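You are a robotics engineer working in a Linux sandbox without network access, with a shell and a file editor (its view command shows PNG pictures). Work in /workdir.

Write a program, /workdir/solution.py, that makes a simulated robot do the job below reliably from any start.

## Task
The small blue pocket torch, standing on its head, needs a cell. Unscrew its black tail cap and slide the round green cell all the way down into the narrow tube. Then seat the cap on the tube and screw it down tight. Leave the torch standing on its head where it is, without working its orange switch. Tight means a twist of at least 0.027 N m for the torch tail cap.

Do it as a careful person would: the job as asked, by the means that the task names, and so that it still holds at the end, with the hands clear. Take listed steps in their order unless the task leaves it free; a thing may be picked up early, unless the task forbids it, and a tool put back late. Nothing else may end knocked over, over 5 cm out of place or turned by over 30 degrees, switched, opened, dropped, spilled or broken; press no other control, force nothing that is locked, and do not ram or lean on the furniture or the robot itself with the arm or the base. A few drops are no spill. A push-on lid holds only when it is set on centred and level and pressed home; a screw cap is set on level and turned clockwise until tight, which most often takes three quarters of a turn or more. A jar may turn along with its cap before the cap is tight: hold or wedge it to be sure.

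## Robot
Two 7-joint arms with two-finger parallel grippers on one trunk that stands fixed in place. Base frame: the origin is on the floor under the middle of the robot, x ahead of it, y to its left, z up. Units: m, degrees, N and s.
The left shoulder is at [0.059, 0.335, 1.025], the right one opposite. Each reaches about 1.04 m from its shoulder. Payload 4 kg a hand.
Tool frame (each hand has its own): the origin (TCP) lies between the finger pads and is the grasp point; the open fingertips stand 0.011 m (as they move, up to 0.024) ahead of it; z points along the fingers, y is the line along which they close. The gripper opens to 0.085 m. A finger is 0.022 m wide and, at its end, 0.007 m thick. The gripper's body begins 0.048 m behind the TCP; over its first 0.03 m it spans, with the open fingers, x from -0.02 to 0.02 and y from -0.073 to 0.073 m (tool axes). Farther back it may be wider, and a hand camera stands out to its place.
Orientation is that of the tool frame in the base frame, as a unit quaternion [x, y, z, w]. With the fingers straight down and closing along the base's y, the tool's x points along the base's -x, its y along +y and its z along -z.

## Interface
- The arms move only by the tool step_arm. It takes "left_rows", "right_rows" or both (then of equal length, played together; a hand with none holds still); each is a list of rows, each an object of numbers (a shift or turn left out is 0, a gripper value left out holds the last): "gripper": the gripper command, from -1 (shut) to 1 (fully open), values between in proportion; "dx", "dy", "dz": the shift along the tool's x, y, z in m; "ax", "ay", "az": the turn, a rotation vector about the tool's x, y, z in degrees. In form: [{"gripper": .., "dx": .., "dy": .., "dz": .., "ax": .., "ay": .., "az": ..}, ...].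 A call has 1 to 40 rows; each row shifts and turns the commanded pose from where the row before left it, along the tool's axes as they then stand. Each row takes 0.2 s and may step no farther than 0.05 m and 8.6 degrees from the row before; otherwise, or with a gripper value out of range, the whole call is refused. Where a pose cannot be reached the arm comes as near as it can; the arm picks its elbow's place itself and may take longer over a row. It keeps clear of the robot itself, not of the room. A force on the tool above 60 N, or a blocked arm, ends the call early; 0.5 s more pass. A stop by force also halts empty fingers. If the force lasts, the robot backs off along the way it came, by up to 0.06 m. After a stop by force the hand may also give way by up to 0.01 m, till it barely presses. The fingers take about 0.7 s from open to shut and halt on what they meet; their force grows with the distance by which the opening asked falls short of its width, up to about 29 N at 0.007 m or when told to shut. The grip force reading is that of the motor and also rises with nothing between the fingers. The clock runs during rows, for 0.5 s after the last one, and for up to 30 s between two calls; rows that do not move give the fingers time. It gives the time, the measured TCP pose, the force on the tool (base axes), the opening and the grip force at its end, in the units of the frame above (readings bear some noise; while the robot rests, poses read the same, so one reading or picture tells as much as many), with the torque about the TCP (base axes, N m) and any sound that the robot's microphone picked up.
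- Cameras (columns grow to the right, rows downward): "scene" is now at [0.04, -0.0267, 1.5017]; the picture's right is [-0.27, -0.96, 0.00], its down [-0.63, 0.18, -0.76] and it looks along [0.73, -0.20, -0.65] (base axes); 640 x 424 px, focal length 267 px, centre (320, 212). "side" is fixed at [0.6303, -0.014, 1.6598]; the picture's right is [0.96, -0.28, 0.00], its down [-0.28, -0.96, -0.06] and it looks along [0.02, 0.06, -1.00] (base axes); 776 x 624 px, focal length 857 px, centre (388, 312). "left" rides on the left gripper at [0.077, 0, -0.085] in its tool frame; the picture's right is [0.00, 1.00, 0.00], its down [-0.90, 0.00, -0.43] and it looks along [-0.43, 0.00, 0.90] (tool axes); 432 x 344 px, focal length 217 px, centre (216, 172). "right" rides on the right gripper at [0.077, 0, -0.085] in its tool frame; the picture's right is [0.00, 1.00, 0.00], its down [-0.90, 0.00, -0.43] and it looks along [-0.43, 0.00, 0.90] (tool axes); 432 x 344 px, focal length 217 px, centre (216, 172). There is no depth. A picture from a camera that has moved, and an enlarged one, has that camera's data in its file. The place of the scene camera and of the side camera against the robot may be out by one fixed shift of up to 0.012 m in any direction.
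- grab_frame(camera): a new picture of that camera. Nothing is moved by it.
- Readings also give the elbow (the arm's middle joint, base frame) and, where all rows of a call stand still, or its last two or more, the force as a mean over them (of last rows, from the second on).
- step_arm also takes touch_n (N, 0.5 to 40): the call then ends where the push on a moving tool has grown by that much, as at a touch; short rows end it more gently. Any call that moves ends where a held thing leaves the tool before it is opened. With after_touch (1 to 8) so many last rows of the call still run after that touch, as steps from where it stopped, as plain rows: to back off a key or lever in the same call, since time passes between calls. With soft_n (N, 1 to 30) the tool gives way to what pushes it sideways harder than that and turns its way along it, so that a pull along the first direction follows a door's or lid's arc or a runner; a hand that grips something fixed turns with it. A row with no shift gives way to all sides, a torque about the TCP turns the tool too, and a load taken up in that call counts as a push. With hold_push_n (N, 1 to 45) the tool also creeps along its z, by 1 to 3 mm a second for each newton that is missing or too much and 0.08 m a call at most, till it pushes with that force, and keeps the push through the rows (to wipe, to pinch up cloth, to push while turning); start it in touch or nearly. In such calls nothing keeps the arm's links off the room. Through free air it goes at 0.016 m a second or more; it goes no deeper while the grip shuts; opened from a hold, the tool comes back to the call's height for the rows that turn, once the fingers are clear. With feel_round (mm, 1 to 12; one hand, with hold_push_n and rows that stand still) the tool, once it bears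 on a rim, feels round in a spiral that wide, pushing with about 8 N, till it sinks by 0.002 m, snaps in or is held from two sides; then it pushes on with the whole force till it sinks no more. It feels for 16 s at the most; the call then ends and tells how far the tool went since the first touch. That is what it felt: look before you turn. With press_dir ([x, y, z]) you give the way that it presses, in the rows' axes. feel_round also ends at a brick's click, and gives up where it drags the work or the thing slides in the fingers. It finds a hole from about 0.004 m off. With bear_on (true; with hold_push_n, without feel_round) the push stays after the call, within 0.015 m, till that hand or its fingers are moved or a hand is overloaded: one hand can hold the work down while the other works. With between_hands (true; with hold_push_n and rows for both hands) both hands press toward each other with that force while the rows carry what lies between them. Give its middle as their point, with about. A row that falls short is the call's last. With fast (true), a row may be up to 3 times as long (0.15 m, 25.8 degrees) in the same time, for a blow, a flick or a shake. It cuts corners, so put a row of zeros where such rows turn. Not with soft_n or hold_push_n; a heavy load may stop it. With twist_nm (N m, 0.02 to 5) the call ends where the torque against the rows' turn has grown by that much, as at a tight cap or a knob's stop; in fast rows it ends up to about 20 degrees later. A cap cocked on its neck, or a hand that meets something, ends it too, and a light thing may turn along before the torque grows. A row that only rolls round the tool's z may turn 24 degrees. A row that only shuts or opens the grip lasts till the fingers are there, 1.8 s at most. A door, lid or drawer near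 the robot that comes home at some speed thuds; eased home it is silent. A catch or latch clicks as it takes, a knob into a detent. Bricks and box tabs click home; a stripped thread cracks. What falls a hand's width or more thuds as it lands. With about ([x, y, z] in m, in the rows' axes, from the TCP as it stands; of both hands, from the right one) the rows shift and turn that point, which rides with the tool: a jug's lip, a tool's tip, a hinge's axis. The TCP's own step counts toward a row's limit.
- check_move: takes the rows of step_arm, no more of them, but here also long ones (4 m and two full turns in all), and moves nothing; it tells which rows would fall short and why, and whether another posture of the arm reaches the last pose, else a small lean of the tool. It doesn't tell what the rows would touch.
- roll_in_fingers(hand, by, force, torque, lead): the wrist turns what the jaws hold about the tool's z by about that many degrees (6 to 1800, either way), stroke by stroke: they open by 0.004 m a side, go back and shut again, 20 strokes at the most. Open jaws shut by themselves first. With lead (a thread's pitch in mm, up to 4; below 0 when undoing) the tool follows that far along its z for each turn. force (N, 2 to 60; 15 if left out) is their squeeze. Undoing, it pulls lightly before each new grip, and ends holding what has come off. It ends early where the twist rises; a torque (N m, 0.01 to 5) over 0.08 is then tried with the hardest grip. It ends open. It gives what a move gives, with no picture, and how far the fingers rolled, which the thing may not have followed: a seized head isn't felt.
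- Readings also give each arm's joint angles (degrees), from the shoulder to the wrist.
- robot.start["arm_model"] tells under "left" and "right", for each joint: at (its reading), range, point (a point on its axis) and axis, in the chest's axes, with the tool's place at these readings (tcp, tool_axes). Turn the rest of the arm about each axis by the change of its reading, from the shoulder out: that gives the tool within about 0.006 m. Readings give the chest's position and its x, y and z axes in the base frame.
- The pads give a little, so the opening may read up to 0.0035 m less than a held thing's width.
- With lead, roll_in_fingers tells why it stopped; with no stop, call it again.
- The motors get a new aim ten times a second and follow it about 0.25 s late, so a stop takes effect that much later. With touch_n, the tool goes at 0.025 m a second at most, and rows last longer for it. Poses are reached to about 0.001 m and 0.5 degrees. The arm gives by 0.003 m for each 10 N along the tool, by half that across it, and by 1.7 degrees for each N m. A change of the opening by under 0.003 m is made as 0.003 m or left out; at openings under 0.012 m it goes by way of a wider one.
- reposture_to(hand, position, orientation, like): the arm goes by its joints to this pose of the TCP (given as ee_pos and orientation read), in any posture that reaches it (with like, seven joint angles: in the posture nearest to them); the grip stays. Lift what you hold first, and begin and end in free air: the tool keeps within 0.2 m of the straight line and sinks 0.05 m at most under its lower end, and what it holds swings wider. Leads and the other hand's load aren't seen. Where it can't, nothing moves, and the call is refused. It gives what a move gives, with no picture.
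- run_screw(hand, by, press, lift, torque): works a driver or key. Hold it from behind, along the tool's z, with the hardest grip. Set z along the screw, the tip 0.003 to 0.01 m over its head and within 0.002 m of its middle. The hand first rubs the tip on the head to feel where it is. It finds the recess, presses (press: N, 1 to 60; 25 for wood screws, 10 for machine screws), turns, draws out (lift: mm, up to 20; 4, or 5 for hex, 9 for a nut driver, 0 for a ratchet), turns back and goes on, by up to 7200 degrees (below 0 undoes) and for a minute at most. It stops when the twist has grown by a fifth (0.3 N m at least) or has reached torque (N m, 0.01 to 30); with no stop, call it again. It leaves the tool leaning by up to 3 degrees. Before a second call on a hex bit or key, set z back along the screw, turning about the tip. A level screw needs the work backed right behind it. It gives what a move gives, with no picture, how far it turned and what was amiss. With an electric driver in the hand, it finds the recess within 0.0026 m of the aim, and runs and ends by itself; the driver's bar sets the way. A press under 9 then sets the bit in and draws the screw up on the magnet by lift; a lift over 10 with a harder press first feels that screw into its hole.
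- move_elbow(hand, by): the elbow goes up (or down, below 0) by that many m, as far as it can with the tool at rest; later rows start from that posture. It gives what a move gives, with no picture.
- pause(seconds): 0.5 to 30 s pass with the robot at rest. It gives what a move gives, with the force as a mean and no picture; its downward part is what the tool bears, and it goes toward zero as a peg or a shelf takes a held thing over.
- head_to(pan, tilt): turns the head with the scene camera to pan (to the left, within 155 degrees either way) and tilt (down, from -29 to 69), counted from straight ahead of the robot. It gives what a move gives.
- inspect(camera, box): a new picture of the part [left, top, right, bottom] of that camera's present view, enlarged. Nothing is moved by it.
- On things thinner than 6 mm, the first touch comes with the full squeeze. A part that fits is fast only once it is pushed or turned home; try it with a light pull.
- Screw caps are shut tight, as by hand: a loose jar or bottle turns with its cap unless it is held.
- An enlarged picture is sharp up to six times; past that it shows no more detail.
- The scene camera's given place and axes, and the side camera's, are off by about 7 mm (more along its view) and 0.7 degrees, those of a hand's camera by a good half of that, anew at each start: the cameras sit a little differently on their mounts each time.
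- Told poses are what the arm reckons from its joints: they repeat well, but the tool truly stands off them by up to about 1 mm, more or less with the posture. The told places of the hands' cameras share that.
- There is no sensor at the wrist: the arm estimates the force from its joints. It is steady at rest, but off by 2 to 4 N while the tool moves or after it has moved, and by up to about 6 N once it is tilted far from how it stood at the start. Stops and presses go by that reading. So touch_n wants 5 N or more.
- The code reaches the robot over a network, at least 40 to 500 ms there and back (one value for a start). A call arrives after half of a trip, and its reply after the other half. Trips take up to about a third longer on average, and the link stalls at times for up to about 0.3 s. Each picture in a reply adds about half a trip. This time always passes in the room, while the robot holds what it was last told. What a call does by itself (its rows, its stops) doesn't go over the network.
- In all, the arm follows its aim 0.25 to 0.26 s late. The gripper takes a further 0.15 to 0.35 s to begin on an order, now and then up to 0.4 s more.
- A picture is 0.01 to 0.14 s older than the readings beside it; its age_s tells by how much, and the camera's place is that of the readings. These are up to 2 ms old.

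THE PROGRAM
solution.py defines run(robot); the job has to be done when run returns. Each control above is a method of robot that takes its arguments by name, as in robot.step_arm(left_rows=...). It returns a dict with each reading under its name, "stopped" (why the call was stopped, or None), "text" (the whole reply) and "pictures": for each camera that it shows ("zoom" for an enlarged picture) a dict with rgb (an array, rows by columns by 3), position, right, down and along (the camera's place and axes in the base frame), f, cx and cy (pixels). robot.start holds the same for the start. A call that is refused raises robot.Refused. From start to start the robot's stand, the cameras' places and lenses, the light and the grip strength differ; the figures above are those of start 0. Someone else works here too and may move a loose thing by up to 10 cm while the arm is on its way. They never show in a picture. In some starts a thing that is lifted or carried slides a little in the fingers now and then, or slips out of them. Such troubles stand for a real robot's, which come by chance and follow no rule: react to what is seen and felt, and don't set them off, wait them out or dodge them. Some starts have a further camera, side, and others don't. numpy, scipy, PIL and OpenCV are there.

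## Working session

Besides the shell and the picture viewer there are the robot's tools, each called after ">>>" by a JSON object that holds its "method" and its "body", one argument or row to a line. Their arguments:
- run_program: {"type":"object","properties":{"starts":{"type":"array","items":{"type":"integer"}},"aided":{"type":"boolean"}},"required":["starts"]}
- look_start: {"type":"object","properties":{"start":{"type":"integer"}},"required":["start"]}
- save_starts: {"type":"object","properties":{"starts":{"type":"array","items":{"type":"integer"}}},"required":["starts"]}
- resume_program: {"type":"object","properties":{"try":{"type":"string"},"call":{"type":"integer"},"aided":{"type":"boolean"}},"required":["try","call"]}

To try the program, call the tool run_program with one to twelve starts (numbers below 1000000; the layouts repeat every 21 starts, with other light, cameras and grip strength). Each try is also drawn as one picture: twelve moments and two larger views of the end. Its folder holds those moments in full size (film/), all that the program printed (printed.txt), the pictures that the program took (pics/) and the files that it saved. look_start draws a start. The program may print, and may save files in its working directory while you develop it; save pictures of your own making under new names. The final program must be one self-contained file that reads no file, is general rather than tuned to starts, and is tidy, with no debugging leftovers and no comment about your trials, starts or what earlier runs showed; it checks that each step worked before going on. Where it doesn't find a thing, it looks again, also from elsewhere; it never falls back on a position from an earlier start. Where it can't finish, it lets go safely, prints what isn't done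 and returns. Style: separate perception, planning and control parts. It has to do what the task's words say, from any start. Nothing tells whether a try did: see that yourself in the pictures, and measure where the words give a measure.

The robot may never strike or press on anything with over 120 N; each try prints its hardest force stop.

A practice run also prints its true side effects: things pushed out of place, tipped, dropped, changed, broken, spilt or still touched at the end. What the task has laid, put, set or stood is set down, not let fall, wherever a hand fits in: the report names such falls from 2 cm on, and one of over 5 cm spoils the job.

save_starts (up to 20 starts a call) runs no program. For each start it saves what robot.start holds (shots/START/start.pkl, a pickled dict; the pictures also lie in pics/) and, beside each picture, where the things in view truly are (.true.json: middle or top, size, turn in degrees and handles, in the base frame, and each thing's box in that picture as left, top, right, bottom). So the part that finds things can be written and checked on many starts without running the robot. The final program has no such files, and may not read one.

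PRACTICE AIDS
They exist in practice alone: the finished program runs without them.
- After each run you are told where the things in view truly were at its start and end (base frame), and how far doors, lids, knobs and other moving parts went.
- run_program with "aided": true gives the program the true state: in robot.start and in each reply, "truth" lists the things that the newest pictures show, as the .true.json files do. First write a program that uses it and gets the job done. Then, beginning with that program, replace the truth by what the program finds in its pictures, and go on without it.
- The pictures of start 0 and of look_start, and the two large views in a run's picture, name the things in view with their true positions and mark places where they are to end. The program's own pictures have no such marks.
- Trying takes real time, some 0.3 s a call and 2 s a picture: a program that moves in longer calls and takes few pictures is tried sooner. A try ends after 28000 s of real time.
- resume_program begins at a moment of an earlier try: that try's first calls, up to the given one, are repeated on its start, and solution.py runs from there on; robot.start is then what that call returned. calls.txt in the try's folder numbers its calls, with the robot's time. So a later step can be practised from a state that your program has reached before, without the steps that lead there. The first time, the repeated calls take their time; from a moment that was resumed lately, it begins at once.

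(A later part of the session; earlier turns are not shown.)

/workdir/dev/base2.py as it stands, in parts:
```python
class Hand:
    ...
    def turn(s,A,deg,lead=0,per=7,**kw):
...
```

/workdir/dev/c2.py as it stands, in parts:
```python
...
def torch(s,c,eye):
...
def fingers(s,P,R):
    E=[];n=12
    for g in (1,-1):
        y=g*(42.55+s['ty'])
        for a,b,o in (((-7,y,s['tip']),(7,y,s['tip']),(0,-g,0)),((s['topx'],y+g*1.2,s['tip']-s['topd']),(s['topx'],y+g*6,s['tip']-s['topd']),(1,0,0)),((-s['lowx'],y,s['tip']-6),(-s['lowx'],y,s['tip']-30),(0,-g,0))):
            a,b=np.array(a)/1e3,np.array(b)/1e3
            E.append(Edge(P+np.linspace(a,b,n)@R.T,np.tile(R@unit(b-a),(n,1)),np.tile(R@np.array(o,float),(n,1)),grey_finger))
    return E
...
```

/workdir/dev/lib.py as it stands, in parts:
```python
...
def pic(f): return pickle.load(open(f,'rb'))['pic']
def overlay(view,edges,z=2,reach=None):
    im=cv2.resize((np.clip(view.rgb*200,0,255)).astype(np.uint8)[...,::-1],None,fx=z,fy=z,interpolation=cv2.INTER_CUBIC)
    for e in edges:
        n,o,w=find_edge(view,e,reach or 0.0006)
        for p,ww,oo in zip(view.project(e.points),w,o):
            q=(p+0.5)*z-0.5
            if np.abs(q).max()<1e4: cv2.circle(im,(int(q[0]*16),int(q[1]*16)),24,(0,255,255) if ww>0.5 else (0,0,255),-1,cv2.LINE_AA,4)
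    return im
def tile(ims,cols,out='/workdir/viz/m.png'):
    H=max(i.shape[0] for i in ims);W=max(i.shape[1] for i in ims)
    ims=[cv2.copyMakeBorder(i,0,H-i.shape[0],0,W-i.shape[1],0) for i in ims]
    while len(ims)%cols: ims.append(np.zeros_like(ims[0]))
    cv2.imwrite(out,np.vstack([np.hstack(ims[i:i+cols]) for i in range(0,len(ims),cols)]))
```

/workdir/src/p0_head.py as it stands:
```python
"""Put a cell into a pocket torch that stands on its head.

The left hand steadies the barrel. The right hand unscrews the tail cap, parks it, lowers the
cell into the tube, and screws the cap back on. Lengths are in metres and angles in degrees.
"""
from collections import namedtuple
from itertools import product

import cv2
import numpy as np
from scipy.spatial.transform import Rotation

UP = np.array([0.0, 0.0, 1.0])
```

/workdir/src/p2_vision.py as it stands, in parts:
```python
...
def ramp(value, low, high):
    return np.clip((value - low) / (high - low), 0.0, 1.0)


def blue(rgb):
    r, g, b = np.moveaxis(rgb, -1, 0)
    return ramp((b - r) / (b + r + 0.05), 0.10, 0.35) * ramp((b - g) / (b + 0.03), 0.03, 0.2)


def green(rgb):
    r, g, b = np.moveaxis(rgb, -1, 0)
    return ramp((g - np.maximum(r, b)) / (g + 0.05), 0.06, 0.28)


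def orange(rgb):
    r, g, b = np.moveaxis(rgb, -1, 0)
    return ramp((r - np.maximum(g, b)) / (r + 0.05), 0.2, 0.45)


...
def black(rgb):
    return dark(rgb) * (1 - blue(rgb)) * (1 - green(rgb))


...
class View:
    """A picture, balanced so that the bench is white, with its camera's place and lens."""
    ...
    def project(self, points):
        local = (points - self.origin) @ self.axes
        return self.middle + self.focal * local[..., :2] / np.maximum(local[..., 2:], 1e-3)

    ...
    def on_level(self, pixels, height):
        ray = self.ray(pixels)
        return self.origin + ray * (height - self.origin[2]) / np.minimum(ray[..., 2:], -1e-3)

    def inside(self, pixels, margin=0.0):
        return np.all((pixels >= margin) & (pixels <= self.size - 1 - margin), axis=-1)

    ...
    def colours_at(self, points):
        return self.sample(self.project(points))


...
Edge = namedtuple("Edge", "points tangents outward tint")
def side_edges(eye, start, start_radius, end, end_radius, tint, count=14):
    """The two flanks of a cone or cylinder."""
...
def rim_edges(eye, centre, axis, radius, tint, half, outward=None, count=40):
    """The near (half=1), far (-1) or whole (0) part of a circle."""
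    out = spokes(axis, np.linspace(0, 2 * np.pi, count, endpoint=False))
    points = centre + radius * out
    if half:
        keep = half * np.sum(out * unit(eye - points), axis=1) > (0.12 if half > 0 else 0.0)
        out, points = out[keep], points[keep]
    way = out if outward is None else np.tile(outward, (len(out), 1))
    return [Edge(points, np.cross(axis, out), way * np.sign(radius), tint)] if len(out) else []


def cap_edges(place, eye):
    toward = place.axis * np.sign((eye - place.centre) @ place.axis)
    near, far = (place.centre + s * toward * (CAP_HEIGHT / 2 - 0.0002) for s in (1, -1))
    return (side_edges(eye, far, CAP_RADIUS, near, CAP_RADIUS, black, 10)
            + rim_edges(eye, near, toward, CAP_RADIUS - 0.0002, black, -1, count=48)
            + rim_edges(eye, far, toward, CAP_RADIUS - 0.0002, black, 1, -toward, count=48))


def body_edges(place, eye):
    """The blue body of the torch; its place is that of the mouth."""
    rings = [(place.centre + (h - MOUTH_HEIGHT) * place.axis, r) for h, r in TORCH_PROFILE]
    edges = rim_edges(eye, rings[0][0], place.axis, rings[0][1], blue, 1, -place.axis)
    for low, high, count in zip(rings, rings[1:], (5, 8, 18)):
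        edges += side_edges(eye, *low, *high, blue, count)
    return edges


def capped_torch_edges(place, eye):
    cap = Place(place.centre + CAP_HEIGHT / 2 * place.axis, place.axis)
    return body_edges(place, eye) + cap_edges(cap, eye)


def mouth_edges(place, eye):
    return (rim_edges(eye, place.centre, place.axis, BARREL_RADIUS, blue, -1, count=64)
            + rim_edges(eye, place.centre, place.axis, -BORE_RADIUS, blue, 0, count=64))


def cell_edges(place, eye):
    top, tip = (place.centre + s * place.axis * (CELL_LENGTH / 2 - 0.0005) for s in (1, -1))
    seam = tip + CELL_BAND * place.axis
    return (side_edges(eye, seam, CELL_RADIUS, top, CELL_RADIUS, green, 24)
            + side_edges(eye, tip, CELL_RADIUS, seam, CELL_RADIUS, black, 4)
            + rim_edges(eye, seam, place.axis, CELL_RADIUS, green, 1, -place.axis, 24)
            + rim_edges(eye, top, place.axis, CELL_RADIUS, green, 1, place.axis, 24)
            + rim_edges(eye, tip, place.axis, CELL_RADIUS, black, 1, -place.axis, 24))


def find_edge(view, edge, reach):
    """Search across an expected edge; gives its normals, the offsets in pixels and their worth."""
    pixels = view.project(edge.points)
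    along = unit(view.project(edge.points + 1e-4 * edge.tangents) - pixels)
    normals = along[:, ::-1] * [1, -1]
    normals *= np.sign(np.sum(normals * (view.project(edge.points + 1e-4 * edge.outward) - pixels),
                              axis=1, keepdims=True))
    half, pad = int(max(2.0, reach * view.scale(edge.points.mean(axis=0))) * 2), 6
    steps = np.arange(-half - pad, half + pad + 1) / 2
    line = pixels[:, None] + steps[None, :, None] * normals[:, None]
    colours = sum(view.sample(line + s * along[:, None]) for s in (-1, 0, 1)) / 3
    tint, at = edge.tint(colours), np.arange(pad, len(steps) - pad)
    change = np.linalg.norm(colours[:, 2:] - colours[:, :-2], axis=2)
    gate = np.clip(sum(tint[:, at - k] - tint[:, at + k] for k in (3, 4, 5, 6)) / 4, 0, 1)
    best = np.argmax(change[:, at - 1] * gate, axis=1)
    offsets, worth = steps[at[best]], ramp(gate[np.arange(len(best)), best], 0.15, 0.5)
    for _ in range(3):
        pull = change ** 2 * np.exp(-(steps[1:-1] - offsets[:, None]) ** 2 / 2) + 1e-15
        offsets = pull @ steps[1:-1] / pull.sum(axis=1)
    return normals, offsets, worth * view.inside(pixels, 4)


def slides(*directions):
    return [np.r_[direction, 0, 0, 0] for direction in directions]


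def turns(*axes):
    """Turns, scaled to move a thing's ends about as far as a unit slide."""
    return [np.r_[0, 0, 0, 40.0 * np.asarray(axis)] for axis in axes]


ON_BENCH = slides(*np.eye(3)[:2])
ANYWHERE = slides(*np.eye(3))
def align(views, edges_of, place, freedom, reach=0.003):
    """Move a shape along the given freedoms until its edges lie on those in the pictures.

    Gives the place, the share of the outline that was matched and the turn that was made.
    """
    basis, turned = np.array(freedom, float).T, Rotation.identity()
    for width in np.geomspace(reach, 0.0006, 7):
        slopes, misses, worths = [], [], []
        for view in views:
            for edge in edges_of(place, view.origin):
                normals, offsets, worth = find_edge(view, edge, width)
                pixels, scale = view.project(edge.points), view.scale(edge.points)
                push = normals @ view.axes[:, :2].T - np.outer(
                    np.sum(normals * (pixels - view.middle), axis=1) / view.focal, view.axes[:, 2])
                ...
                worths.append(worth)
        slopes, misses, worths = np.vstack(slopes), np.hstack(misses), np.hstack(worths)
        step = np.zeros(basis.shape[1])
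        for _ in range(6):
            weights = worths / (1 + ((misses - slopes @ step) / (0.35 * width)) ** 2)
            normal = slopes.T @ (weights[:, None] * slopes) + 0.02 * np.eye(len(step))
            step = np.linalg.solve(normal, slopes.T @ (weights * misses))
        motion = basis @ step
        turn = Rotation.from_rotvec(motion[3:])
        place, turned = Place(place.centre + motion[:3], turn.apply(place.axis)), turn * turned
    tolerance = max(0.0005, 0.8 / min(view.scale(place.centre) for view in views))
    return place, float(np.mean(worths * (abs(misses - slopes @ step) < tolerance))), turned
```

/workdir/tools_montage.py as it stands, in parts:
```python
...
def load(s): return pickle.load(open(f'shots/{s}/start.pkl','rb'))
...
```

```bash
cd /workdir; cat > src/p1_geom.py <<'E'
# ---------------------------------------------------------------------------------------------
# Shapes of the parts and of the robot
# ---------------------------------------------------------------------------------------------

# The blue body of the torch, as (height over the bench, radius).
TORCH_PROFILE = ((0.0126, 0.0173), (0.015, 0.0173), (0.031, 0.012), (0.051, 0.012), (0.075, 0.0123))
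MOUTH_HEIGHT, BARREL_RADIUS, BORE_RADIUS = 0.076, 0.012, 0.0085
SWITCH_HEIGHT, SWITCH_RADIUS = 0.042, 0.017
CAP_HEIGHT, CAP_RADIUS, THREAD_PITCH = 0.016, 0.0124, 0.002
CELL_LENGTH, CELL_RADIUS, CELL_BAND, CELL_PROUD = 0.050, 0.007, 0.008, 0.004

SHOULDER, ARM_LENGTH, HAND_LENGTH = np.array([0.059, 0.335, 1.025]), 0.72, 0.31
FULL_OPENING, PAD_HALF_WIDTH, FINGER_LINK = 0.085, 0.011, 0.057
CAMERA_PLACE = np.array([0.077, 0.0, -0.085])
CAMERA_AXES = np.array([[0, 1, 0], [-0.9026, 0, -0.4305], [-0.4305, 0, 0.9026]]).T

# A round thing: its middle, and the way to the end that belongs on top.
Place = namedtuple("Place", "centre axis")
# A tool or a camera: its origin, and its axes as columns.
Frame = namedtuple("Frame", "position axes")


def unit(vector):
    return vector / np.maximum(np.linalg.norm(vector, axis=-1, keepdims=True), 1e-12)


def distance(a, b):
    return np.linalg.norm(a - b, axis=-1)


def heading(yaw):
    return np.array([np.cos(np.radians(yaw)), np.sin(np.radians(yaw)), 0.0])


def yaw_of(vector):
    return np.degrees(np.arctan2(vector[1], vector[0]))


def wrapped(angle):
    return (angle + 180.0) % 360.0 - 180.0


def angle_between(a, b):
    return np.degrees(np.arccos(np.clip(unit(a) @ unit(b), -1.0, 1.0)))


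def rotation(axis, angle):
    return Rotation.from_rotvec(unit(axis) * np.radians(angle)).as_matrix()


def swing(a, b):
    """The least rotation that takes one direction to another."""
    return rotation(np.cross(a, b), angle_between(a, b))


def spokes(axis, count):
    """Unit vectors all round an axis."""
    angles = np.linspace(0, 2 * np.pi, count, endpoint=False)
    first = unit(np.cross(axis, UP if abs(axis[2]) < 0.9 else heading(0)))
    return np.outer(np.cos(angles), first) + np.outer(np.sin(angles), np.cross(axis, first))


def shifted(frame, shift):
    return Frame(frame.position + shift, frame.axes)


def to_tool(frame, place):
    return Place((place.centre - frame.position) @ frame.axes, place.axis @ frame.axes)


def from_tool(frame, place):
    return Place(frame.position + frame.axes @ place.centre, frame.axes @ place.axis)


def cylinder_points(place, length, radius):
    ring = radius * spokes(place.axis, 10)
    levels = np.linspace(-length / 2, length / 2, int(length / 0.008) + 2)
    return np.vstack([place.centre + level * place.axis + ring for level in levels])


def torch_points(mouth):
    barrel = Place(mouth - 0.007 * UP, UP)
    head = Place(mouth - (MOUTH_HEIGHT - 0.023) * UP, UP)
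    return np.vstack([cylinder_points(barrel, 0.046, CAP_RADIUS), cylinder_points(head, 0.046, 0.018)])


E
python - <<'E'
s=open('/workdir/src/p2_vision.py').read()
s=s.replace("out = spokes(axis, np.linspace(0, 2 * np.pi, count, endpoint=False))","out = spokes(axis, count)")
a=s.index("def cap_edges"); b=s.index("def find_edge")
s=s[:a]+'''def cap_edges(place, eye):
    toward = place.axis * np.sign((eye - place.centre) @ place.axis)
    near, far = (place.centre + s * toward * (CAP_HEIGHT / 2 - 0.0002) for s in (1, -1))
    return (side_edges(eye, far, CAP_RADIUS, near, CAP_RADIUS, black, 10)
            + rim_edges(eye, near, toward, CAP_RADIUS - 0.0001, black, -1, count=48)
            + rim_edges(eye, far, toward, CAP_RADIUS - 0.0001, black, 1, -toward, count=48))


def cell_edges(place, eye):
    top, tip = (place.centre + s * place.axis * (CELL_LENGTH / 2 - 0.0005) for s in (1, -1))
    seam = tip + CELL_BAND * place.axis
    return (side_edges(eye, seam, CELL_RADIUS, top, CELL_RADIUS, green, 24)
            + side_edges(eye, tip, CELL_RADIUS, seam, CELL_RADIUS, black, 5)
            + rim_edges(eye, seam, place.axis, CELL_RADIUS, green, 1, -place.axis, 24)
            + rim_edges(eye, top, place.axis, CELL_RADIUS, green, 1, place.axis, 24)
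            + rim_edges(eye, tip, place.axis, CELL_RADIUS, black, 1, -place.axis, 24))


def body_edges(place, eye):
    """The blue body of the torch; here and below, the torch's place is that of its mouth."""
    rings = [(place.centre + (h - MOUTH_HEIGHT) * place.axis, r) for h, r in TORCH_PROFILE]
    edges = rim_edges(eye, rings[0][0], place.axis, rings[0][1], blue, 1, -place.axis, 56)
    for low, high, count in zip(rings, rings[1:], (2, 8, 10, 10)):
        edges += side_edges(eye, *low, *high, blue, count)
    return edges


def mouth_edges(place, eye):
    return (rim_edges(eye, place.centre, place.axis, BARREL_RADIUS, blue, -1, count=64)
            + rim_edges(eye, place.centre, place.axis, -BORE_RADIUS, blue, 0, count=64))


def open_torch_edges(place, eye):
    return body_edges(place, eye) + mouth_edges(place, eye)


def capped_torch_edges(place, eye):
    cap = Place(place.centre + (CAP_HEIGHT / 2 + 0.0003) * place.axis, place.axis)
    return body_edges(place, eye) + cap_edges(cap, eye)


def finger_edges(place, _eye):
    """The open pads, placed by the point between their tips and the line along which they close."""
    axes, edges = swing(np.array([0.0, 1.0, 0.0]), place.axis), []
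    for side in (1, -1):
        mirror = np.array([1, side, 1]) / 1000
        for start, end, out in (((-7, 42.8, 0), (7, 42.8, 0), (0, -1, 0)),
                                ((9.7, 44, -1), (9.7, 48.8, -1), (1, 0, 0)),
                                ((-10.6, 42.8, -6), (-10.6, 42.8, -30), (0, -1, 0))):
            points = place.centre + np.linspace(start * mirror, end * mirror, 12) @ axes.T
            ways = [np.tile(unit(way), (12, 1)) for way in (points[-1] - points[0], axes @ (out * mirror))]
            edges.append(Edge(points, *ways, grey_finger))
    return edges


'''+s[b:]
s=s.replace("Gives the place, the share of the outline that was matched and the turn that was made.","Gives its place and the share of its outline that was matched.")
s=s.replace("basis, turned = np.array(freedom, float).T, Rotation.identity()","basis = np.array(freedom, float).T")
s=s.replace('''        turn = Rotation.from_rotvec(motion[3:])
        place, turned = Place(place.centre + motion[:3], turn.apply(place.axis)), turn * turned
''','''        place = Place(place.centre + motion[:3], Rotation.from_rotvec(motion[3:]).apply(place.axis))
''').replace("< tolerance))), turned","< tolerance)))")
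open('/workdir/src/p2_vision.py','w').write(s)
E
cat > src/p3_find.py <<'E'
# ---------------------------------------------------------------------------------------------
# Perception: finding and measuring things
# ---------------------------------------------------------------------------------------------

# A loose part; tinted is how far the middle of its coloured surface lies from its own middle.
Kind = namedtuple("Kind", "name length radius edges tint tinted")
CAP = Kind("cap", CAP_HEIGHT, CAP_RADIUS, cap_edges, black, 0.0)
CELL = Kind("cell", CELL_LENGTH, CELL_RADIUS, cell_edges, green, CELL_BAND / 2)


def stands(axis):
    return abs(axis[2]) > 0.5


def resting(kind, spot, axis, bench):
    height = kind.length / 2 if stands(axis) else kind.radius
    return Place(np.array([spot[0], spot[1], bench + height]), axis)


def blobs(view, tint, gap):
    """The pixels of each patch of a colour, with gaps of so many pixels filled in."""
    kernel = cv2.getStructuringElement(cv2.MORPH_ELLIPSE, (int(gap) | 1,) * 2)
    mask = cv2.morphologyEx((tint(view.rgb) > 0.5).astype(np.uint8), cv2.MORPH_CLOSE, kernel)
    _, labels, boxes, _ = cv2.connectedComponentsWithStats(mask)
    for label, (left, top, width, height, area) in enumerate(boxes):
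        if label and area >= 20:
            rows, columns = np.nonzero(labels[top:top + height, left:left + width] == label)
            yield np.column_stack([columns + left, rows + top])


def camera_mount(picture):
    """Where a hand's camera truly sits in its tool frame, judged by the open fingers."""
    view = View(picture, CAMERA_PLACE, CAMERA_AXES)
    seen = tips = Place(np.array([0.0, 0.0, 0.0103]), np.array([0.0, 1.0, 0.0]))
    for reach in (0.010, 0.005):
        seen, match = align([view], finger_edges, seen, ANYWHERE + turns(CAMERA_AXES[:, 2]), reach)
    back = swing(seen.axis, tips.axis)
    return Frame(tips.centre + back @ (CAMERA_PLACE - seen.centre), back @ CAMERA_AXES), match


def find_torch(view, edges_of, bench=None):
    """The mouth of the upright torch, or None; with no bench height its size gives its distance."""
    best, best_match = None, 0.42
    for pixels in blobs(view, blue, 3):
        ray = view.ray(pixels.mean(axis=0))
        if bench is None:
            steep = abs(unit(ray)[2])
            area = 0.00165 * np.sqrt(1 - steep ** 2) + 0.00035 * steep
            middle = view.origin + ray * view.focal * np.sqrt(area * np.linalg.norm(ray) / len(pixels))
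        else:
            middle = view.on_level(pixels.mean(axis=0), bench + 0.037)
        area = len(pixels) / view.scale(middle) ** 2
        if not (0.0002 < area < 0.004 and np.hypot(*middle[:2]) < 1.2 and 0.4 < middle[2] < 1.2):
            continue
        place = Place(middle + (MOUTH_HEIGHT - 0.037) * UP, UP)
        for reach in (0.012, 0.006):
            place, match = align([view], edges_of, place, ANYWHERE, reach)
        if match > best_match and (bench is None or abs(place.centre[2] - MOUTH_HEIGHT - bench) < 0.03):
            best, best_match = place.centre, match
    return best


def find_loose(view, kind, bench, expected, within):
    """The place of the cap or the cell at rest on the bench, or None."""
    guesses = [expected] if expected.axis is not None else []
    for pixels in blobs(view, kind.tint, 0.004 * max(view.scale(expected.centre), 500)):
        flat = view.on_level(pixels, bench + kind.radius)
        middle = flat.mean(axis=0)
        share = len(pixels) / view.scale(middle) ** 2 / (2 * kind.radius * kind.length)
        if 0.2 < share < 2.4 and distance(middle, expected.centre) < within:
            yaw = cv2.minAreaRect((1000 * flat[:, :2]).astype(np.float32))[2]
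            for axis in [heading(yaw + turn) for turn in (0, 90, 180, 270)] + [UP, -UP]:
                level = resting(kind, middle, axis, bench).centre[2] + kind.tinted * axis[2]
                spot = view.on_level(pixels.mean(axis=0), level) - kind.tinted * axis
                guesses.append(resting(kind, spot, axis, bench))
    best, best_score = None, 0.0
    for guess in guesses:
        place, match = align([view], kind.edges, guess, ON_BENCH + turns(UP), 0.004)
        score = match - 0.5 * distance(place.centre, expected.centre)
        if match > 0.6 and score > best_score:
            best, best_score = place, score
    return best


def hollow_look(view, cap):
    """How uneven the end of the cap is that faces the camera: the closed end is plain."""
    toward = cap.axis * np.sign((view.origin - cap.centre) @ cap.axis)
    disc = np.vstack([radius * spokes(toward, 48) for radius in np.linspace(0.001, 0.0105, 20)])
    shade = view.colours_at(cap.centre + toward * CAP_HEIGHT / 2 + disc).mean(axis=1)
    terms = np.column_stack([np.ones(len(disc)), disc])
    plain = terms @ np.linalg.lstsq(terms, shade, rcond=1e-6)[0]
    return float(np.std(shade - plain) / (np.median(shade) + 0.05))


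def ring_share(view, tint, centre, radius):
    """How much of the near side of a level ring has a colour."""
    out = spokes(UP, 36)
    out = out[out @ unit((view.origin - centre) * [1, 1, 0]) > 0.5]
    return float(np.mean(tint(view.colours_at(centre + radius * out))))


def switch_bearing(view, mouth):
    """Which way the orange switch points, or None where it is hidden."""
    out = spokes(UP, 360)
    out = out[out @ (view.origin - mouth) > 0]
    heights = SWITCH_HEIGHT - MOUTH_HEIGHT + np.linspace(-0.007, 0.007, 15)
    points = mouth + SWITCH_RADIUS * out + heights[:, None, None] * UP
    weights = orange(view.colours_at(points)).mean(axis=0)
    return yaw_of(weights @ out) if weights.sum() > 1.5 else None


def bench_clutter(view, bench, middle, known):
    """Points round the work where the bench isn't seen to be bare, apart from the known things."""
    steps = np.arange(-0.3, 0.301, 0.01)
    grid = np.array([[middle[0] + x, middle[1] + y, bench] for x, y in product(steps, steps)])
    pixels, scale = view.project(grid), view.scale(middle)
    kernel = np.ones((int(0.01 * scale) | 1,) * 2, np.uint8)
    low, high = (spread(view.rgb.min(axis=2), kernel) for spread in (cv2.erode, cv2.dilate))
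    taken = (low < 0.6) | ((low < 0.75) & (high - low > 0.22))
    columns, rows = np.clip(pixels, 0, view.size - 1).astype(int).T
    strange = cKDTree(view.project(known)).query(pixels)[0] > 0.022 * scale
    return grid[(taken[rows, columns] | ~view.inside(pixels)) & strange]


E
sed -i 's/^from scipy.spatial.transform import Rotation/from scipy.spatial import cKDTree\nfrom scipy.spatial.transform import Rotation/' src/p0_head.py
cat > dev/t1.py <<'E'
from lib import *
import time
T={0:(0.73,0.1),1:(0.68,0.1),2:(0.73,0.05),4:(0.68,0.1),5:(0.73,0.05)}
x,K=pickle.load(open('cal.pkl','rb'))
def hv(p,m):
    R=Rotation.from_matrix(np.c_[p['right'],p['down'],p['along']]@CAMERA_AXES.T).as_matrix(); P=p['position']-R@CAMERA_PLACE
    return View(p,P+R@m.position,R@m.axes)
ims=[]
for k in T:
    M=np.array([*T[k],0.836]); C=M+[-0.02,-0.15,-0.069]; d=f'/workdir/runs/017_start{k}/'
    t=time.process_time(); m=find_torch(View(pic(d+'scenezoom.pkl')),capped_torch_edges); print(k,'scene',None if m is None else (m-M)*1000,time.process_time()-t)
    for h in ('left','right'):
        mt,q=camera_mount(pic(d+f'f_{h}.pkl')); print('  ',h,(mt.position-CAMERA_PLACE)*1000,round(q,2),*[(lambda m:None if m is None else np.round((m-M)*1000,1))(find_torch(hv(pic(d+f'{h}{i}.pkl'),mt),capped_torch_edges,0.76)) for i in (0,3)])
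    v=hv(pic(d+'survey.pkl'),mt); t=time.process_time(); m=find_torch(v,capped_torch_edges,0.76); c=find_loose(v,CELL,0.76,Place(M,None),0.4); print('   survey',None if m is None else (m-M)*1000,c and ((c.centre-C)*1000,yaw_of(c.axis)),time.process_time()-t)
    cl=bench_clutter(v,0.76,M-0.076*UP,np.vstack([torch_points(M),cylinder_points(c,0.05,0.007)])); im=overlay(v,cell_edges(c,v.origin),1)
    for p in v.project(cl): cv2.circle(im,(int(p[0]),int(p[1])),1,(255,0,255),-1)
    ims.append(im)
    v=hv(pic(d+'cell0.pkl'),mt); c=find_loose(v,CELL,0.76,Place(C,None),0.4); print('   cell',c and ((c.centre-C)*1000,yaw_of(c.axis),align([v],cell_edges,c,ON_BENCH,0.001)[1])); ims.append(overlay(v,cell_edges(c,v.origin),1))
tile(ims,4)
E
cd dev; python t1.py
```

```text
0 scene [22.02  2.52 -4.27] 0.277893163
   left [-1.97 -2.69  3.87] 0.91 None [ 0.8 -0.6  0.1]
   right [ 1.53  0.   -0.42] 0.83 [ 0.9 -0.9  0.8] [ 1.1 -0.3  0.1]
   survey [ 1.72  0.97 -6.66] (array([ 1.24, -1.42,  0.  ]), np.float64(-89.70479877665652)) 0.4593786879999999
   cell (array([ 1.22, -0.94,  0.  ]), np.float64(-90.18219635012477), 0.8524534702301025)
1 scene [-1.28  8.15 -9.63] 0.15651992000000003
   left [0.69 1.59 2.25] 0.99 None [ 0.6 -0.7  3. ]
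   right [3.27 3.16 1.44] 0.82 None [-0.4 -0.8 -0.4]
   survey None (array([-2.1, -1.4,  0. ]), np.float64(-89.95525441848956)) 0.23732363599999973
   cell (array([-0.25, -1.73,  0.  ]), np.float64(-90.01623084607526), 0.7802197933197021)
2 scene [ 7.7  -2.12  4.74] 0.156523725
   left [-0.87  2.75 -1.82] 0.99 None [-1.5 -1.2 -1.1]
   right [ 1.19 -2.07 -4.71] 0.83 None [ 0.5  0.4 -0.3]
   survey None (array([-0.63,  2.51, 18.  ]), np.float64(0.0)) 0.34903174599999964
   cell (array([ 0.52, -0.3 ,  0.  ]), np.float64(-90.03530022290258), 0.8451921939849854)
4 scene [ 2.17  8.06 -4.08] 0.15707106899999967
   left [ 1.03 -0.92  0.82] 0.98 None [ 0.2 -1.6 -0. ]
   right [ 5.57 -4.5  -3.23] 0.83 None [ 0.8 -1.9 -0.4]
   survey None (array([ 1.08, -2.59,  0.  ]), np.float64(-90.12840823519248)) 0.24017225999999958
   cell (array([-0.1 , -1.43,  0.  ]), np.float64(-90.28630015840493), 0.8571428656578064)
5 scene [ 6.42  2.65 -7.21] 0.2274529549999995
   left [ 4.69 -0.13 -6.8 ] 0.95 None [ 1.1 -0.7 -0.6]
   right [-0.67 -5.43  4.18] 0.79 None None
   survey None None 0.24303987700000018Traceback (most recent call last):
  File "/workdir/dev/t1.py", line 15, in <module>
    cl=bench_clutter(v,0.76,M-0.076*UP,np.vstack([torch_points(M),cylinder_points(c,0.05,0.007)])); im=overlay(v,cell_edges(c,v.origin),1)
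                                                                  ~~~~~~~~~~~~~~~^^^^^^^^^^^^^^
  File "src", line 91, in cylinder_points
AttributeError: 'NoneType' object has no attribute 'axis'
```

View /workdir/viz/m.png

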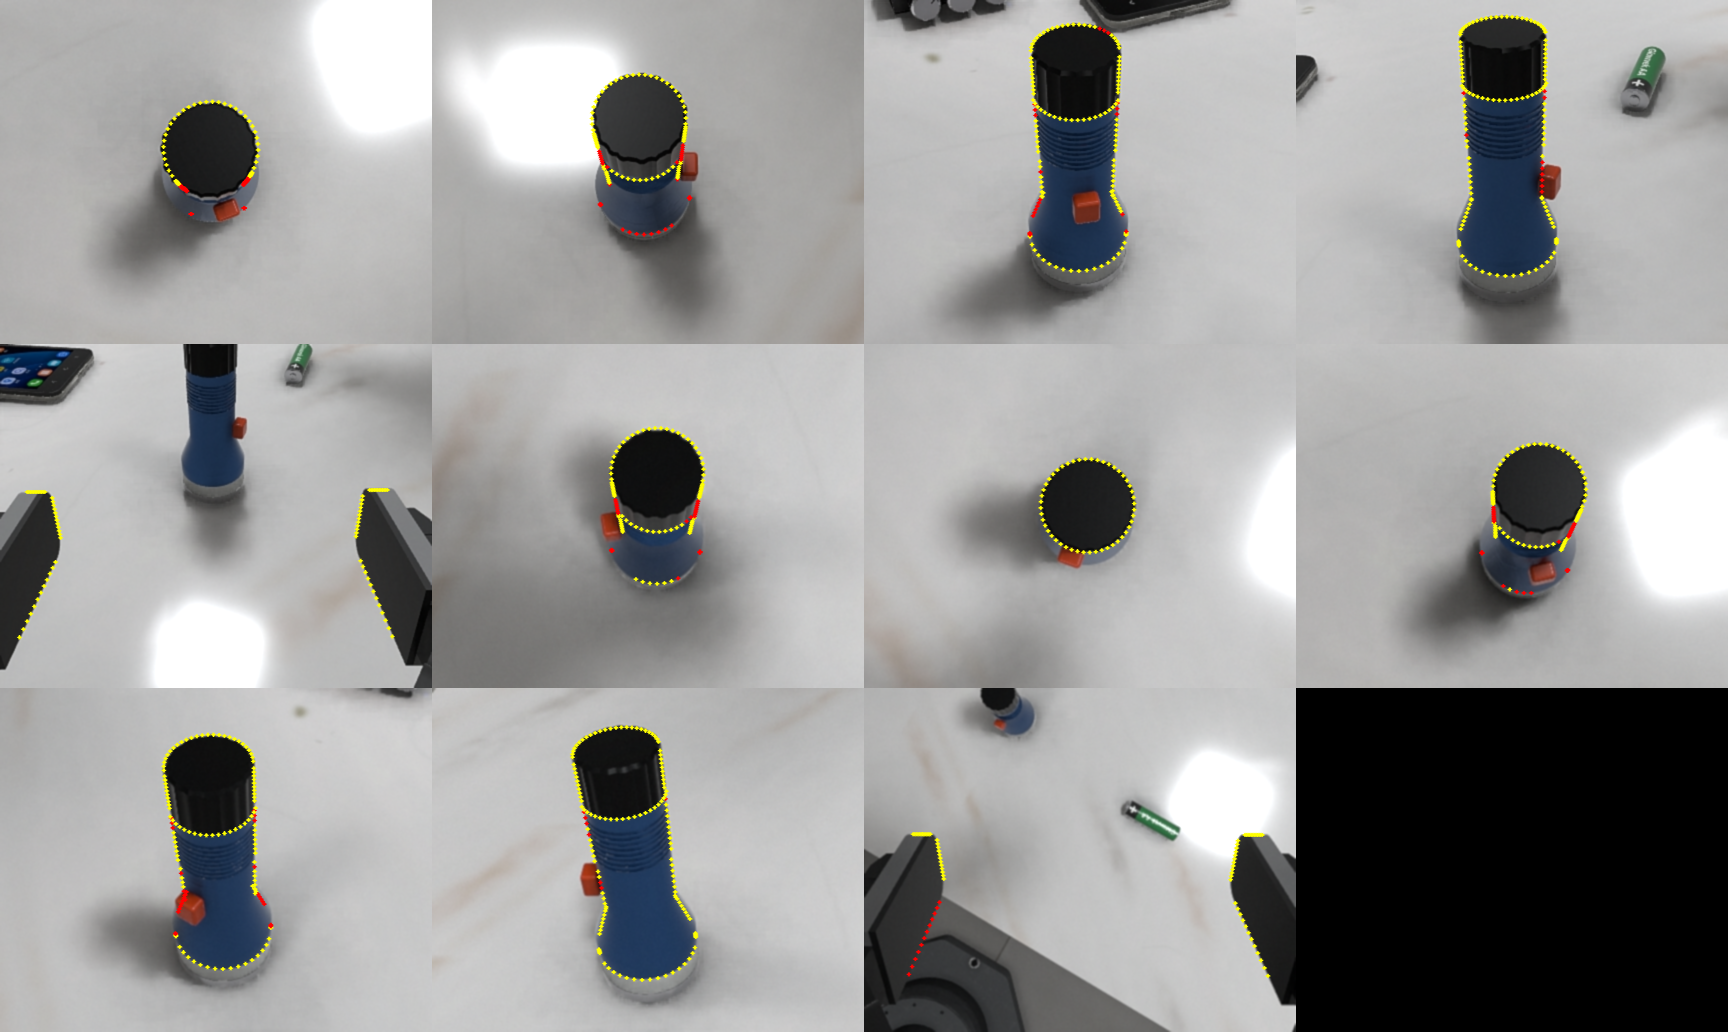

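```bash
cd /workdir/dev; cat > t2.py <<'E'
from lib import *
ims=[]
for k,n in ((5,'right3'),(5,'cell0'),(1,'right3'),(5,'survey')):
    v=View(pic(f'/workdir/runs/017_start{k}/{n}.pkl'))
    ims+=[np.clip(v.rgb[...,::-1]*200,0,255).astype(np.uint8),(np.dstack([blue(v.rgb),green(v.rgb),black(v.rgb)])*255).astype(np.uint8)]
    print(v.rgb[150:154,214:218].mean((0,1)),[len(p) for p in blobs(v,blue,3)])
tile(ims,4)
E
python t2.py
```

```text
[0.17 0.17 0.17] [615]
[0.22 0.52 0.31] []
[0.15 0.15 0.14] [9197]
[0.93 0.93 0.93] [1889, 54]
```

View /workdir/viz/m.png

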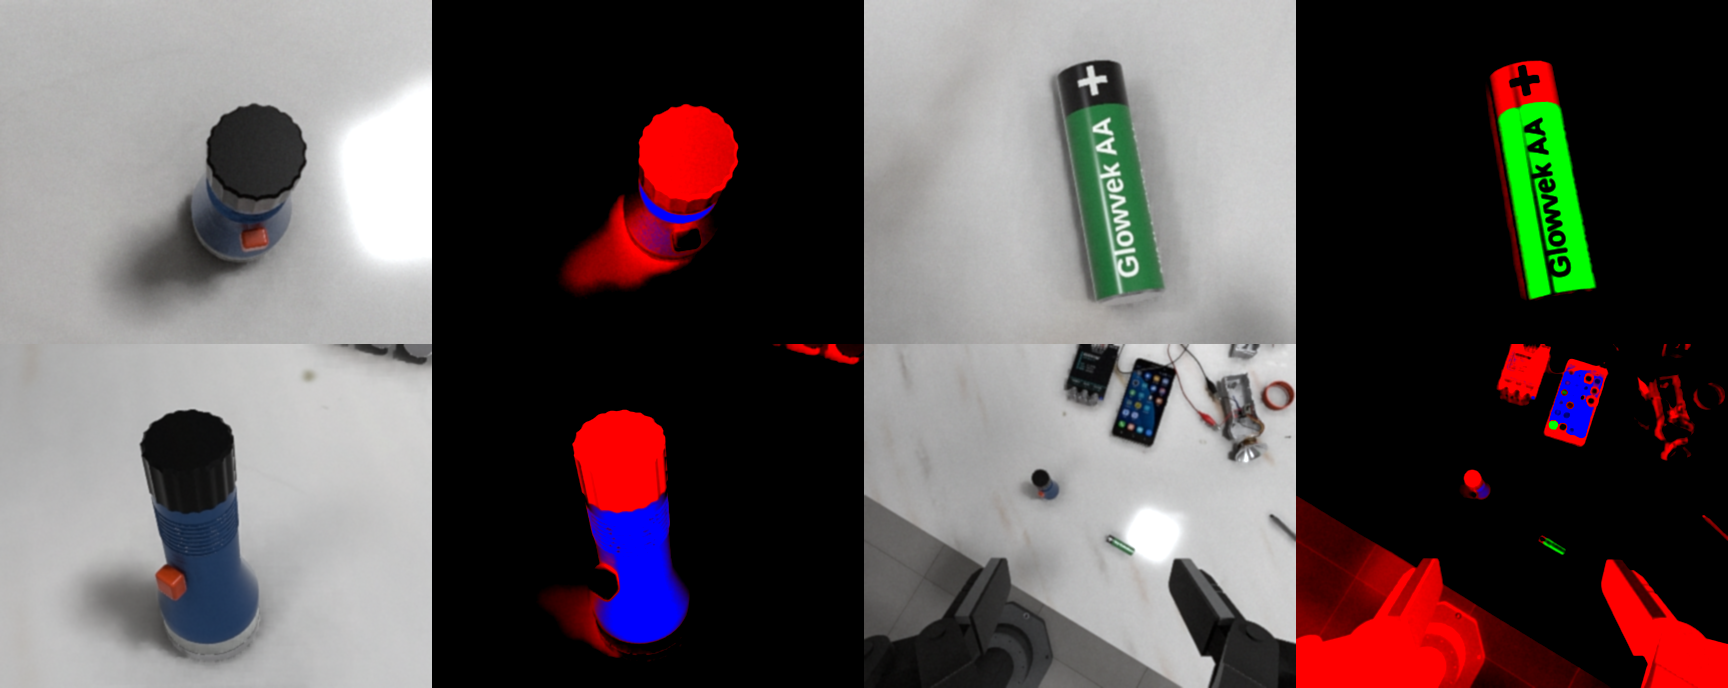

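```bash
cd /workdir; python - <<'E'
s=open('src/p2_vision.py').read()
s=s.replace("ramp((b - r) / (b + r + 0.05), 0.10, 0.35) * ramp((b - g) / (b + 0.03), 0.03, 0.2)","ramp((b - r) / (b + r + 0.05), 0.08, 0.28) * ramp((b - g) / (b + 0.03), 0.03, 0.17)")
open('src/p2_vision.py','w').write(s)
s=open('src/p3_find.py').read()
s=s.replace("(tint(view.rgb) > 0.5)","(tint(view.rgb) > 0.65)")
a=s.index("def find_torch"); b=s.index("def hollow_look")
s=s[:a]+'''def find_torch(view, edges_of, expected=None):
    """The mouth of the upright torch, or None; with nothing expected, its size gives its distance."""
    guesses = [] if expected is None else [expected]
    drop = MOUTH_HEIGHT - 0.037
    for pixels in blobs(view, blue, 3):
        ray = view.ray(pixels.mean(axis=0))
        if expected is None:
            steep = abs(unit(ray)[2])
            area = 0.00165 * np.sqrt(1 - steep ** 2) + 0.00035 * steep
            middle = view.origin + ray * view.focal * np.sqrt(area * np.linalg.norm(ray) / len(pixels))
        else:
            middle = view.on_level(pixels.mean(axis=0), expected[2] - drop)
        area = len(pixels) / view.scale(middle) ** 2
        if 0.0003 < area < 0.004 and np.hypot(*middle[:2]) < 1.2 and 0.4 < middle[2] < 1.2:
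            guesses.append(middle + drop * UP)
    best, best_match = None, 0.45
    for guess in guesses:
        place = Place(guess, UP)
        for reach in (0.012, 0.006):
            place, match = align([view], edges_of, place, ANYWHERE, reach)
        if match > best_match and (expected is None or abs(place.centre[2] - expected[2]) < 0.035):
            best, best_match = place.centre, match
    return best


def patches(view, kind, bench, near):
    """Middle and yaw of each patch on the bench with the part's colour and size, nearest first."""
    found = []
    for pixels in blobs(view, kind.tint, 0.004 * max(view.scale(near), 1000)):
        flat = view.on_level(pixels, bench + kind.radius)
        middle = flat.mean(axis=0)
        share = len(pixels) / view.scale(middle) ** 2 / (2 * kind.radius * kind.length)
        if 0.2 < share < 2.6 and distance(middle, near) < 0.35:
            found.append((middle, cv2.minAreaRect((1000 * flat[:, :2]).astype(np.float32))[2]))
    return sorted(found, key=lambda patch: distance(patch[0], near))


def find_loose(view, kind, bench, near, believed=None):
    """The place of the cap or the cell at rest on the bench in an enlarged view, or None."""
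    guesses = [] if believed is None else [believed]
    for middle, yaw in patches(view, kind, bench, near)[:2]:
        for axis in [heading(yaw + turn) for turn in (0, 90, 180, 270)] + [UP, -UP]:
            level = resting(kind, middle, axis, bench).centre[2] + kind.tinted * axis[2]
            spot = view.on_level(view.project(middle), level) - kind.tinted * axis
            guesses.append(resting(kind, spot, axis, bench))
    fits = [align([view], kind.edges, guess, ON_BENCH + turns(UP), 0.004) for guess in guesses]
    place, match = max(fits, key=lambda fit: fit[1], default=(None, 0.0))
    if match < 0.6:
        return None
    if kind is CELL:
        return place
    return cap_sense(view, place, believed)


def cap_sense(view, cap, believed):
    """Tell the cap's closed end from its open one, which its outline doesn't."""
    sight = unit(view.origin - cap.centre)
    toward = cap.axis * np.sign(sight @ cap.axis)
    if sight @ toward > 0.4:
        return Place(cap.centre, -toward if hollow_look(view, cap) > 0.09 else toward)
    if believed is not None and abs(believed.axis @ cap.axis) > 0.7:
        return Place(cap.centre, cap.axis * np.sign(believed.axis @ cap.axis))
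    return Place(cap.centre, cap.axis * (-1 if cap.axis @ heading(PICK_YAW) > 0 else 1))


'''+s[b:]
open('src/p3_find.py','w').write(s)
E
cat > src/p4_plan.py <<'E'
# ---------------------------------------------------------------------------------------------
# Planning: tool poses, clearances, routes and grips
# ---------------------------------------------------------------------------------------------

PICK_YAW = 55.0     # the right hand takes a lying part best when it points this way along it
HOVER = 0.035       # the height over a grip from which the hand takes its last look
FINGERTIPS = np.array([0.0, 0.0, 0.02])

# A way to hold a part: the tool's frame and angles, the width between the pads, the part in the tool.
Grip = namedtuple("Grip", "frame yaw pitch width held cost")
# Turns of the cap: the right hand swings about the torch between two yaws.
Stroke = namedtuple("Stroke", "pitch low high")


def tool_axes(yaw, pitch):
    """Pads closing level, fingers leaning toward the yaw; at a positive pitch the camera is on top."""
    sine, cosine = np.sin(np.radians(pitch)), np.cos(np.radians(pitch))
    x, z = cosine * heading(yaw) + sine * UP, sine * heading(yaw) - cosine * UP
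    return np.column_stack([x, np.cross(z, x), z])


def easy_yaw(side):
    """The yaw in the middle of a wrist's range; side is 1 for the left arm and -1 for the right."""
    return -30.0 * side


def attitude(axes, side):
    """The tool's yaw and the bearing of its lean, both from the easy yaw, and how far it leans."""
    z = axes[:, 2]
    yaws = np.array([yaw_of(swing(z, -UP) @ axes[:, 0]), yaw_of(z)])
    return np.r_[wrapped(yaws - easy_yaw(side)), angle_between(z, -UP)]


def glide(start, goal, side, pivot=FINGERTIPS, step=0.04, turn=8.0):
    """Frames from one to another in which a point of the tool runs straight and the wrist unwinds."""
    first, last = attitude(start.axes, side), attitude(goal.axes, side)
    if first[2] < 1.5:
        first[1] = last[1]
    ends = [frame.position + frame.axes @ pivot for frame in (start, goal)]

    def at(share):
        yaw, bearing, lean = first + share * (last - first) + [easy_yaw(side), easy_yaw(side), 0]
        axes = rotation(np.cross(heading(bearing), UP), lean) @ tool_axes(yaw, 0)
        return Frame(ends[0] + share * (ends[1] - ends[0]) - axes @ pivot, axes)

    probes = [start] + [at(share) for share in np.linspace(0.125, 1, 8)]
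    count = max(max(distance(a.position, b.position) / step,
                    np.degrees(Rotation.from_matrix(a.axes.T @ b.axes).magnitude()) / turn)
                for a, b in zip(probes, probes[1:]))
    count = max(1, int(np.ceil(8 * count)))
    return [at(k / count) for k in range(1, count)] + [goal]


def fingertip(opening):
    return 0.024 - FINGER_LINK + np.sqrt(FINGER_LINK ** 2 - (opening / 2 - 0.0056) ** 2)


def hand_boxes(opening):
    """The hand and wrist as boxes in the tool frame, each by its lowest and highest corner."""
    tip, gap = fingertip(opening), opening / 2
    boxes = [((-0.020, -0.060, -0.100), (0.020, 0.060, -0.048)),
             ((-0.042, -0.042, -0.300), (0.042, 0.042, -0.078)),
             ((0.040, -0.016, -0.105), (0.093, 0.016, -0.068)),
             ((-0.066, -0.020, -0.135), (-0.040, 0.020, -0.090)),
             ((0.040, -0.047, -0.180), (0.080, 0.047, -0.135))]
    for half, thick, back, front in ((PAD_HALF_WIDTH, 0.008, tip - 0.014, tip),
                                     (PAD_HALF_WIDTH, 0.015, tip - 0.038, tip - 0.014),
                                     (0.019, 0.033, -0.06, tip - 0.040)):
        boxes += [((-half, gap, back), (half, gap + thick, front)),
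                  ((-half, -gap - thick, back), (half, -gap, front))]
    return np.array(boxes)


def hand_points(frame, opening):
    points = []
    for low, high in hand_boxes(opening):
        spacing = 0.008 if np.prod(high - low) < 2e-5 else 0.018
        points += product(*(np.linspace(a, b, int((b - a) / spacing) + 2) for a, b in zip(low, high)))
    return frame.position + np.array(points) @ frame.axes.T


def hand_gap(frame, opening, points):
    boxes, local = hand_boxes(opening), (points - frame.position) @ frame.axes
    outside = np.maximum(np.maximum(boxes[:, :1] - local, local - boxes[:, 1:]), 0)
    return np.sqrt(np.min(np.sum(outside ** 2, axis=-1), initial=1.0))


def hand_bottom(frame, opening):
    return frame.position[2] + (hand_boxes(opening) * frame.axes[2]).min(axis=1).sum(axis=1).min()


def pinch(point, yaw, pitch, width, floor):
    """The tool frame whose pads close on a point and reach down to the height of the floor."""
    sine, cosine = abs(np.sin(np.radians(pitch))), np.cos(np.radians(pitch))
    across = min((point[2] - floor) / (sine + cosine), PAD_HALF_WIDTH)
    depth = (point[2] - floor - across * sine) / cosine
    pad = np.array([np.sign(pitch) * (across - PAD_HALF_WIDTH), 0.0, fingertip(width) - depth])
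    axes = tool_axes(yaw, pitch)
    return Frame(point - axes @ pad, axes)


def cap_pinch(cap_bottom, yaw, pitch):
    return pinch(cap_bottom + 0.013 * UP, yaw, pitch, 2 * CAP_RADIUS, cap_bottom[2] + 0.002)


def carrying(held, centre, axes):
    """The tool frame that puts the middle of a held part at a point."""
    return Frame(centre - axes @ held.centre, axes)


def approach_opening(width):
    return width + 0.018


def effort(kind, place):
    """A rough measure of the handling that a part at rest needs before it can go to the torch."""
    if place.axis[2] < -0.5:
        return 5.0
    if place.axis[2] > 0.5:
        return 0.0 if kind is CAP else 2.0
    return (kind is CAP) + max(0.0, abs(wrapped(yaw_of(-place.axis) - PICK_YAW)) - 15) / 60


class Workspace:
    """What one hand can reach, and what it has to keep clear of."""

    def __init__(self, side, bench, obstacles, clutter):
        self.side, self.bench, self.obstacles, self.clutter = side, bench, obstacles, clutter
        self.tree = cKDTree(obstacles)

    def reaches(self, frame):
        wrist = frame.position - HAND_LENGTH * frame.axes[:, 2]
        if not 0.33 < distance(wrist, SHOULDER * [1, self.side, 1]) < ARM_LENGTH:
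            return False
        yaw, bearing, lean = attitude(frame.axes, self.side)
        return abs(yaw) < 171 and (abs(bearing) < 100 or lean < 20)

    def room(self, frame, opening, load=None):
        """The gap to the nearest obstacle and the height over the bench, of the hand and its load."""
        gap, bottom = hand_gap(frame, opening, self.obstacles), hand_bottom(frame, opening)
        if load is not None:
            points = frame.position + load @ frame.axes.T
            gap, bottom = min(gap, self.tree.query(points)[0].min()), min(bottom, points[:, 2].min())
        return np.array([gap, bottom - self.bench])

    def allows(self, frame, opening, gap=0.004):
        return self.reaches(frame) and np.all(self.room(frame, opening) > [gap, 0.0002])

    def allows_descent(self, frame, opening, gap=0.004):
        return all(self.allows(shifted(frame, h * UP), opening, gap) for h in (0, HOVER / 2, HOVER))

    def route(self, start, goal, opening, load=None):
        """Waypoints to a goal with as little lifting as keeps everything clear, or None."""
        ends = np.minimum(self.room(start, opening, load), self.room(goal, opening, load))
        needed = np.minimum(0.75 * ends - 1e-4, [0.010, 0.02 if load is None else 0.005])
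        pivot = FINGERTIPS if load is None else load.mean(axis=0)
        lifts = (0.0, 0.015, 0.04, 0.08, 0.13, 0.2)
        for rise, fall in sorted(product(lifts, lifts), key=sum):
            stops = [shifted(start, rise * UP)] * (rise > 0) + [shifted(goal, fall * UP)] * (fall > 0)
            stops = [start] + stops + [goal]
            frames = (frame for a, b in zip(stops, stops[1:])
                      for frame in glide(a, b, self.side, pivot, 0.015, 10.0))
            if all(self.reaches(f) and np.all(self.room(f, opening, load) > needed) for f in frames):
                return stops[1:]
        return None

    def viewpoints(self, target, span, slant, yaw):
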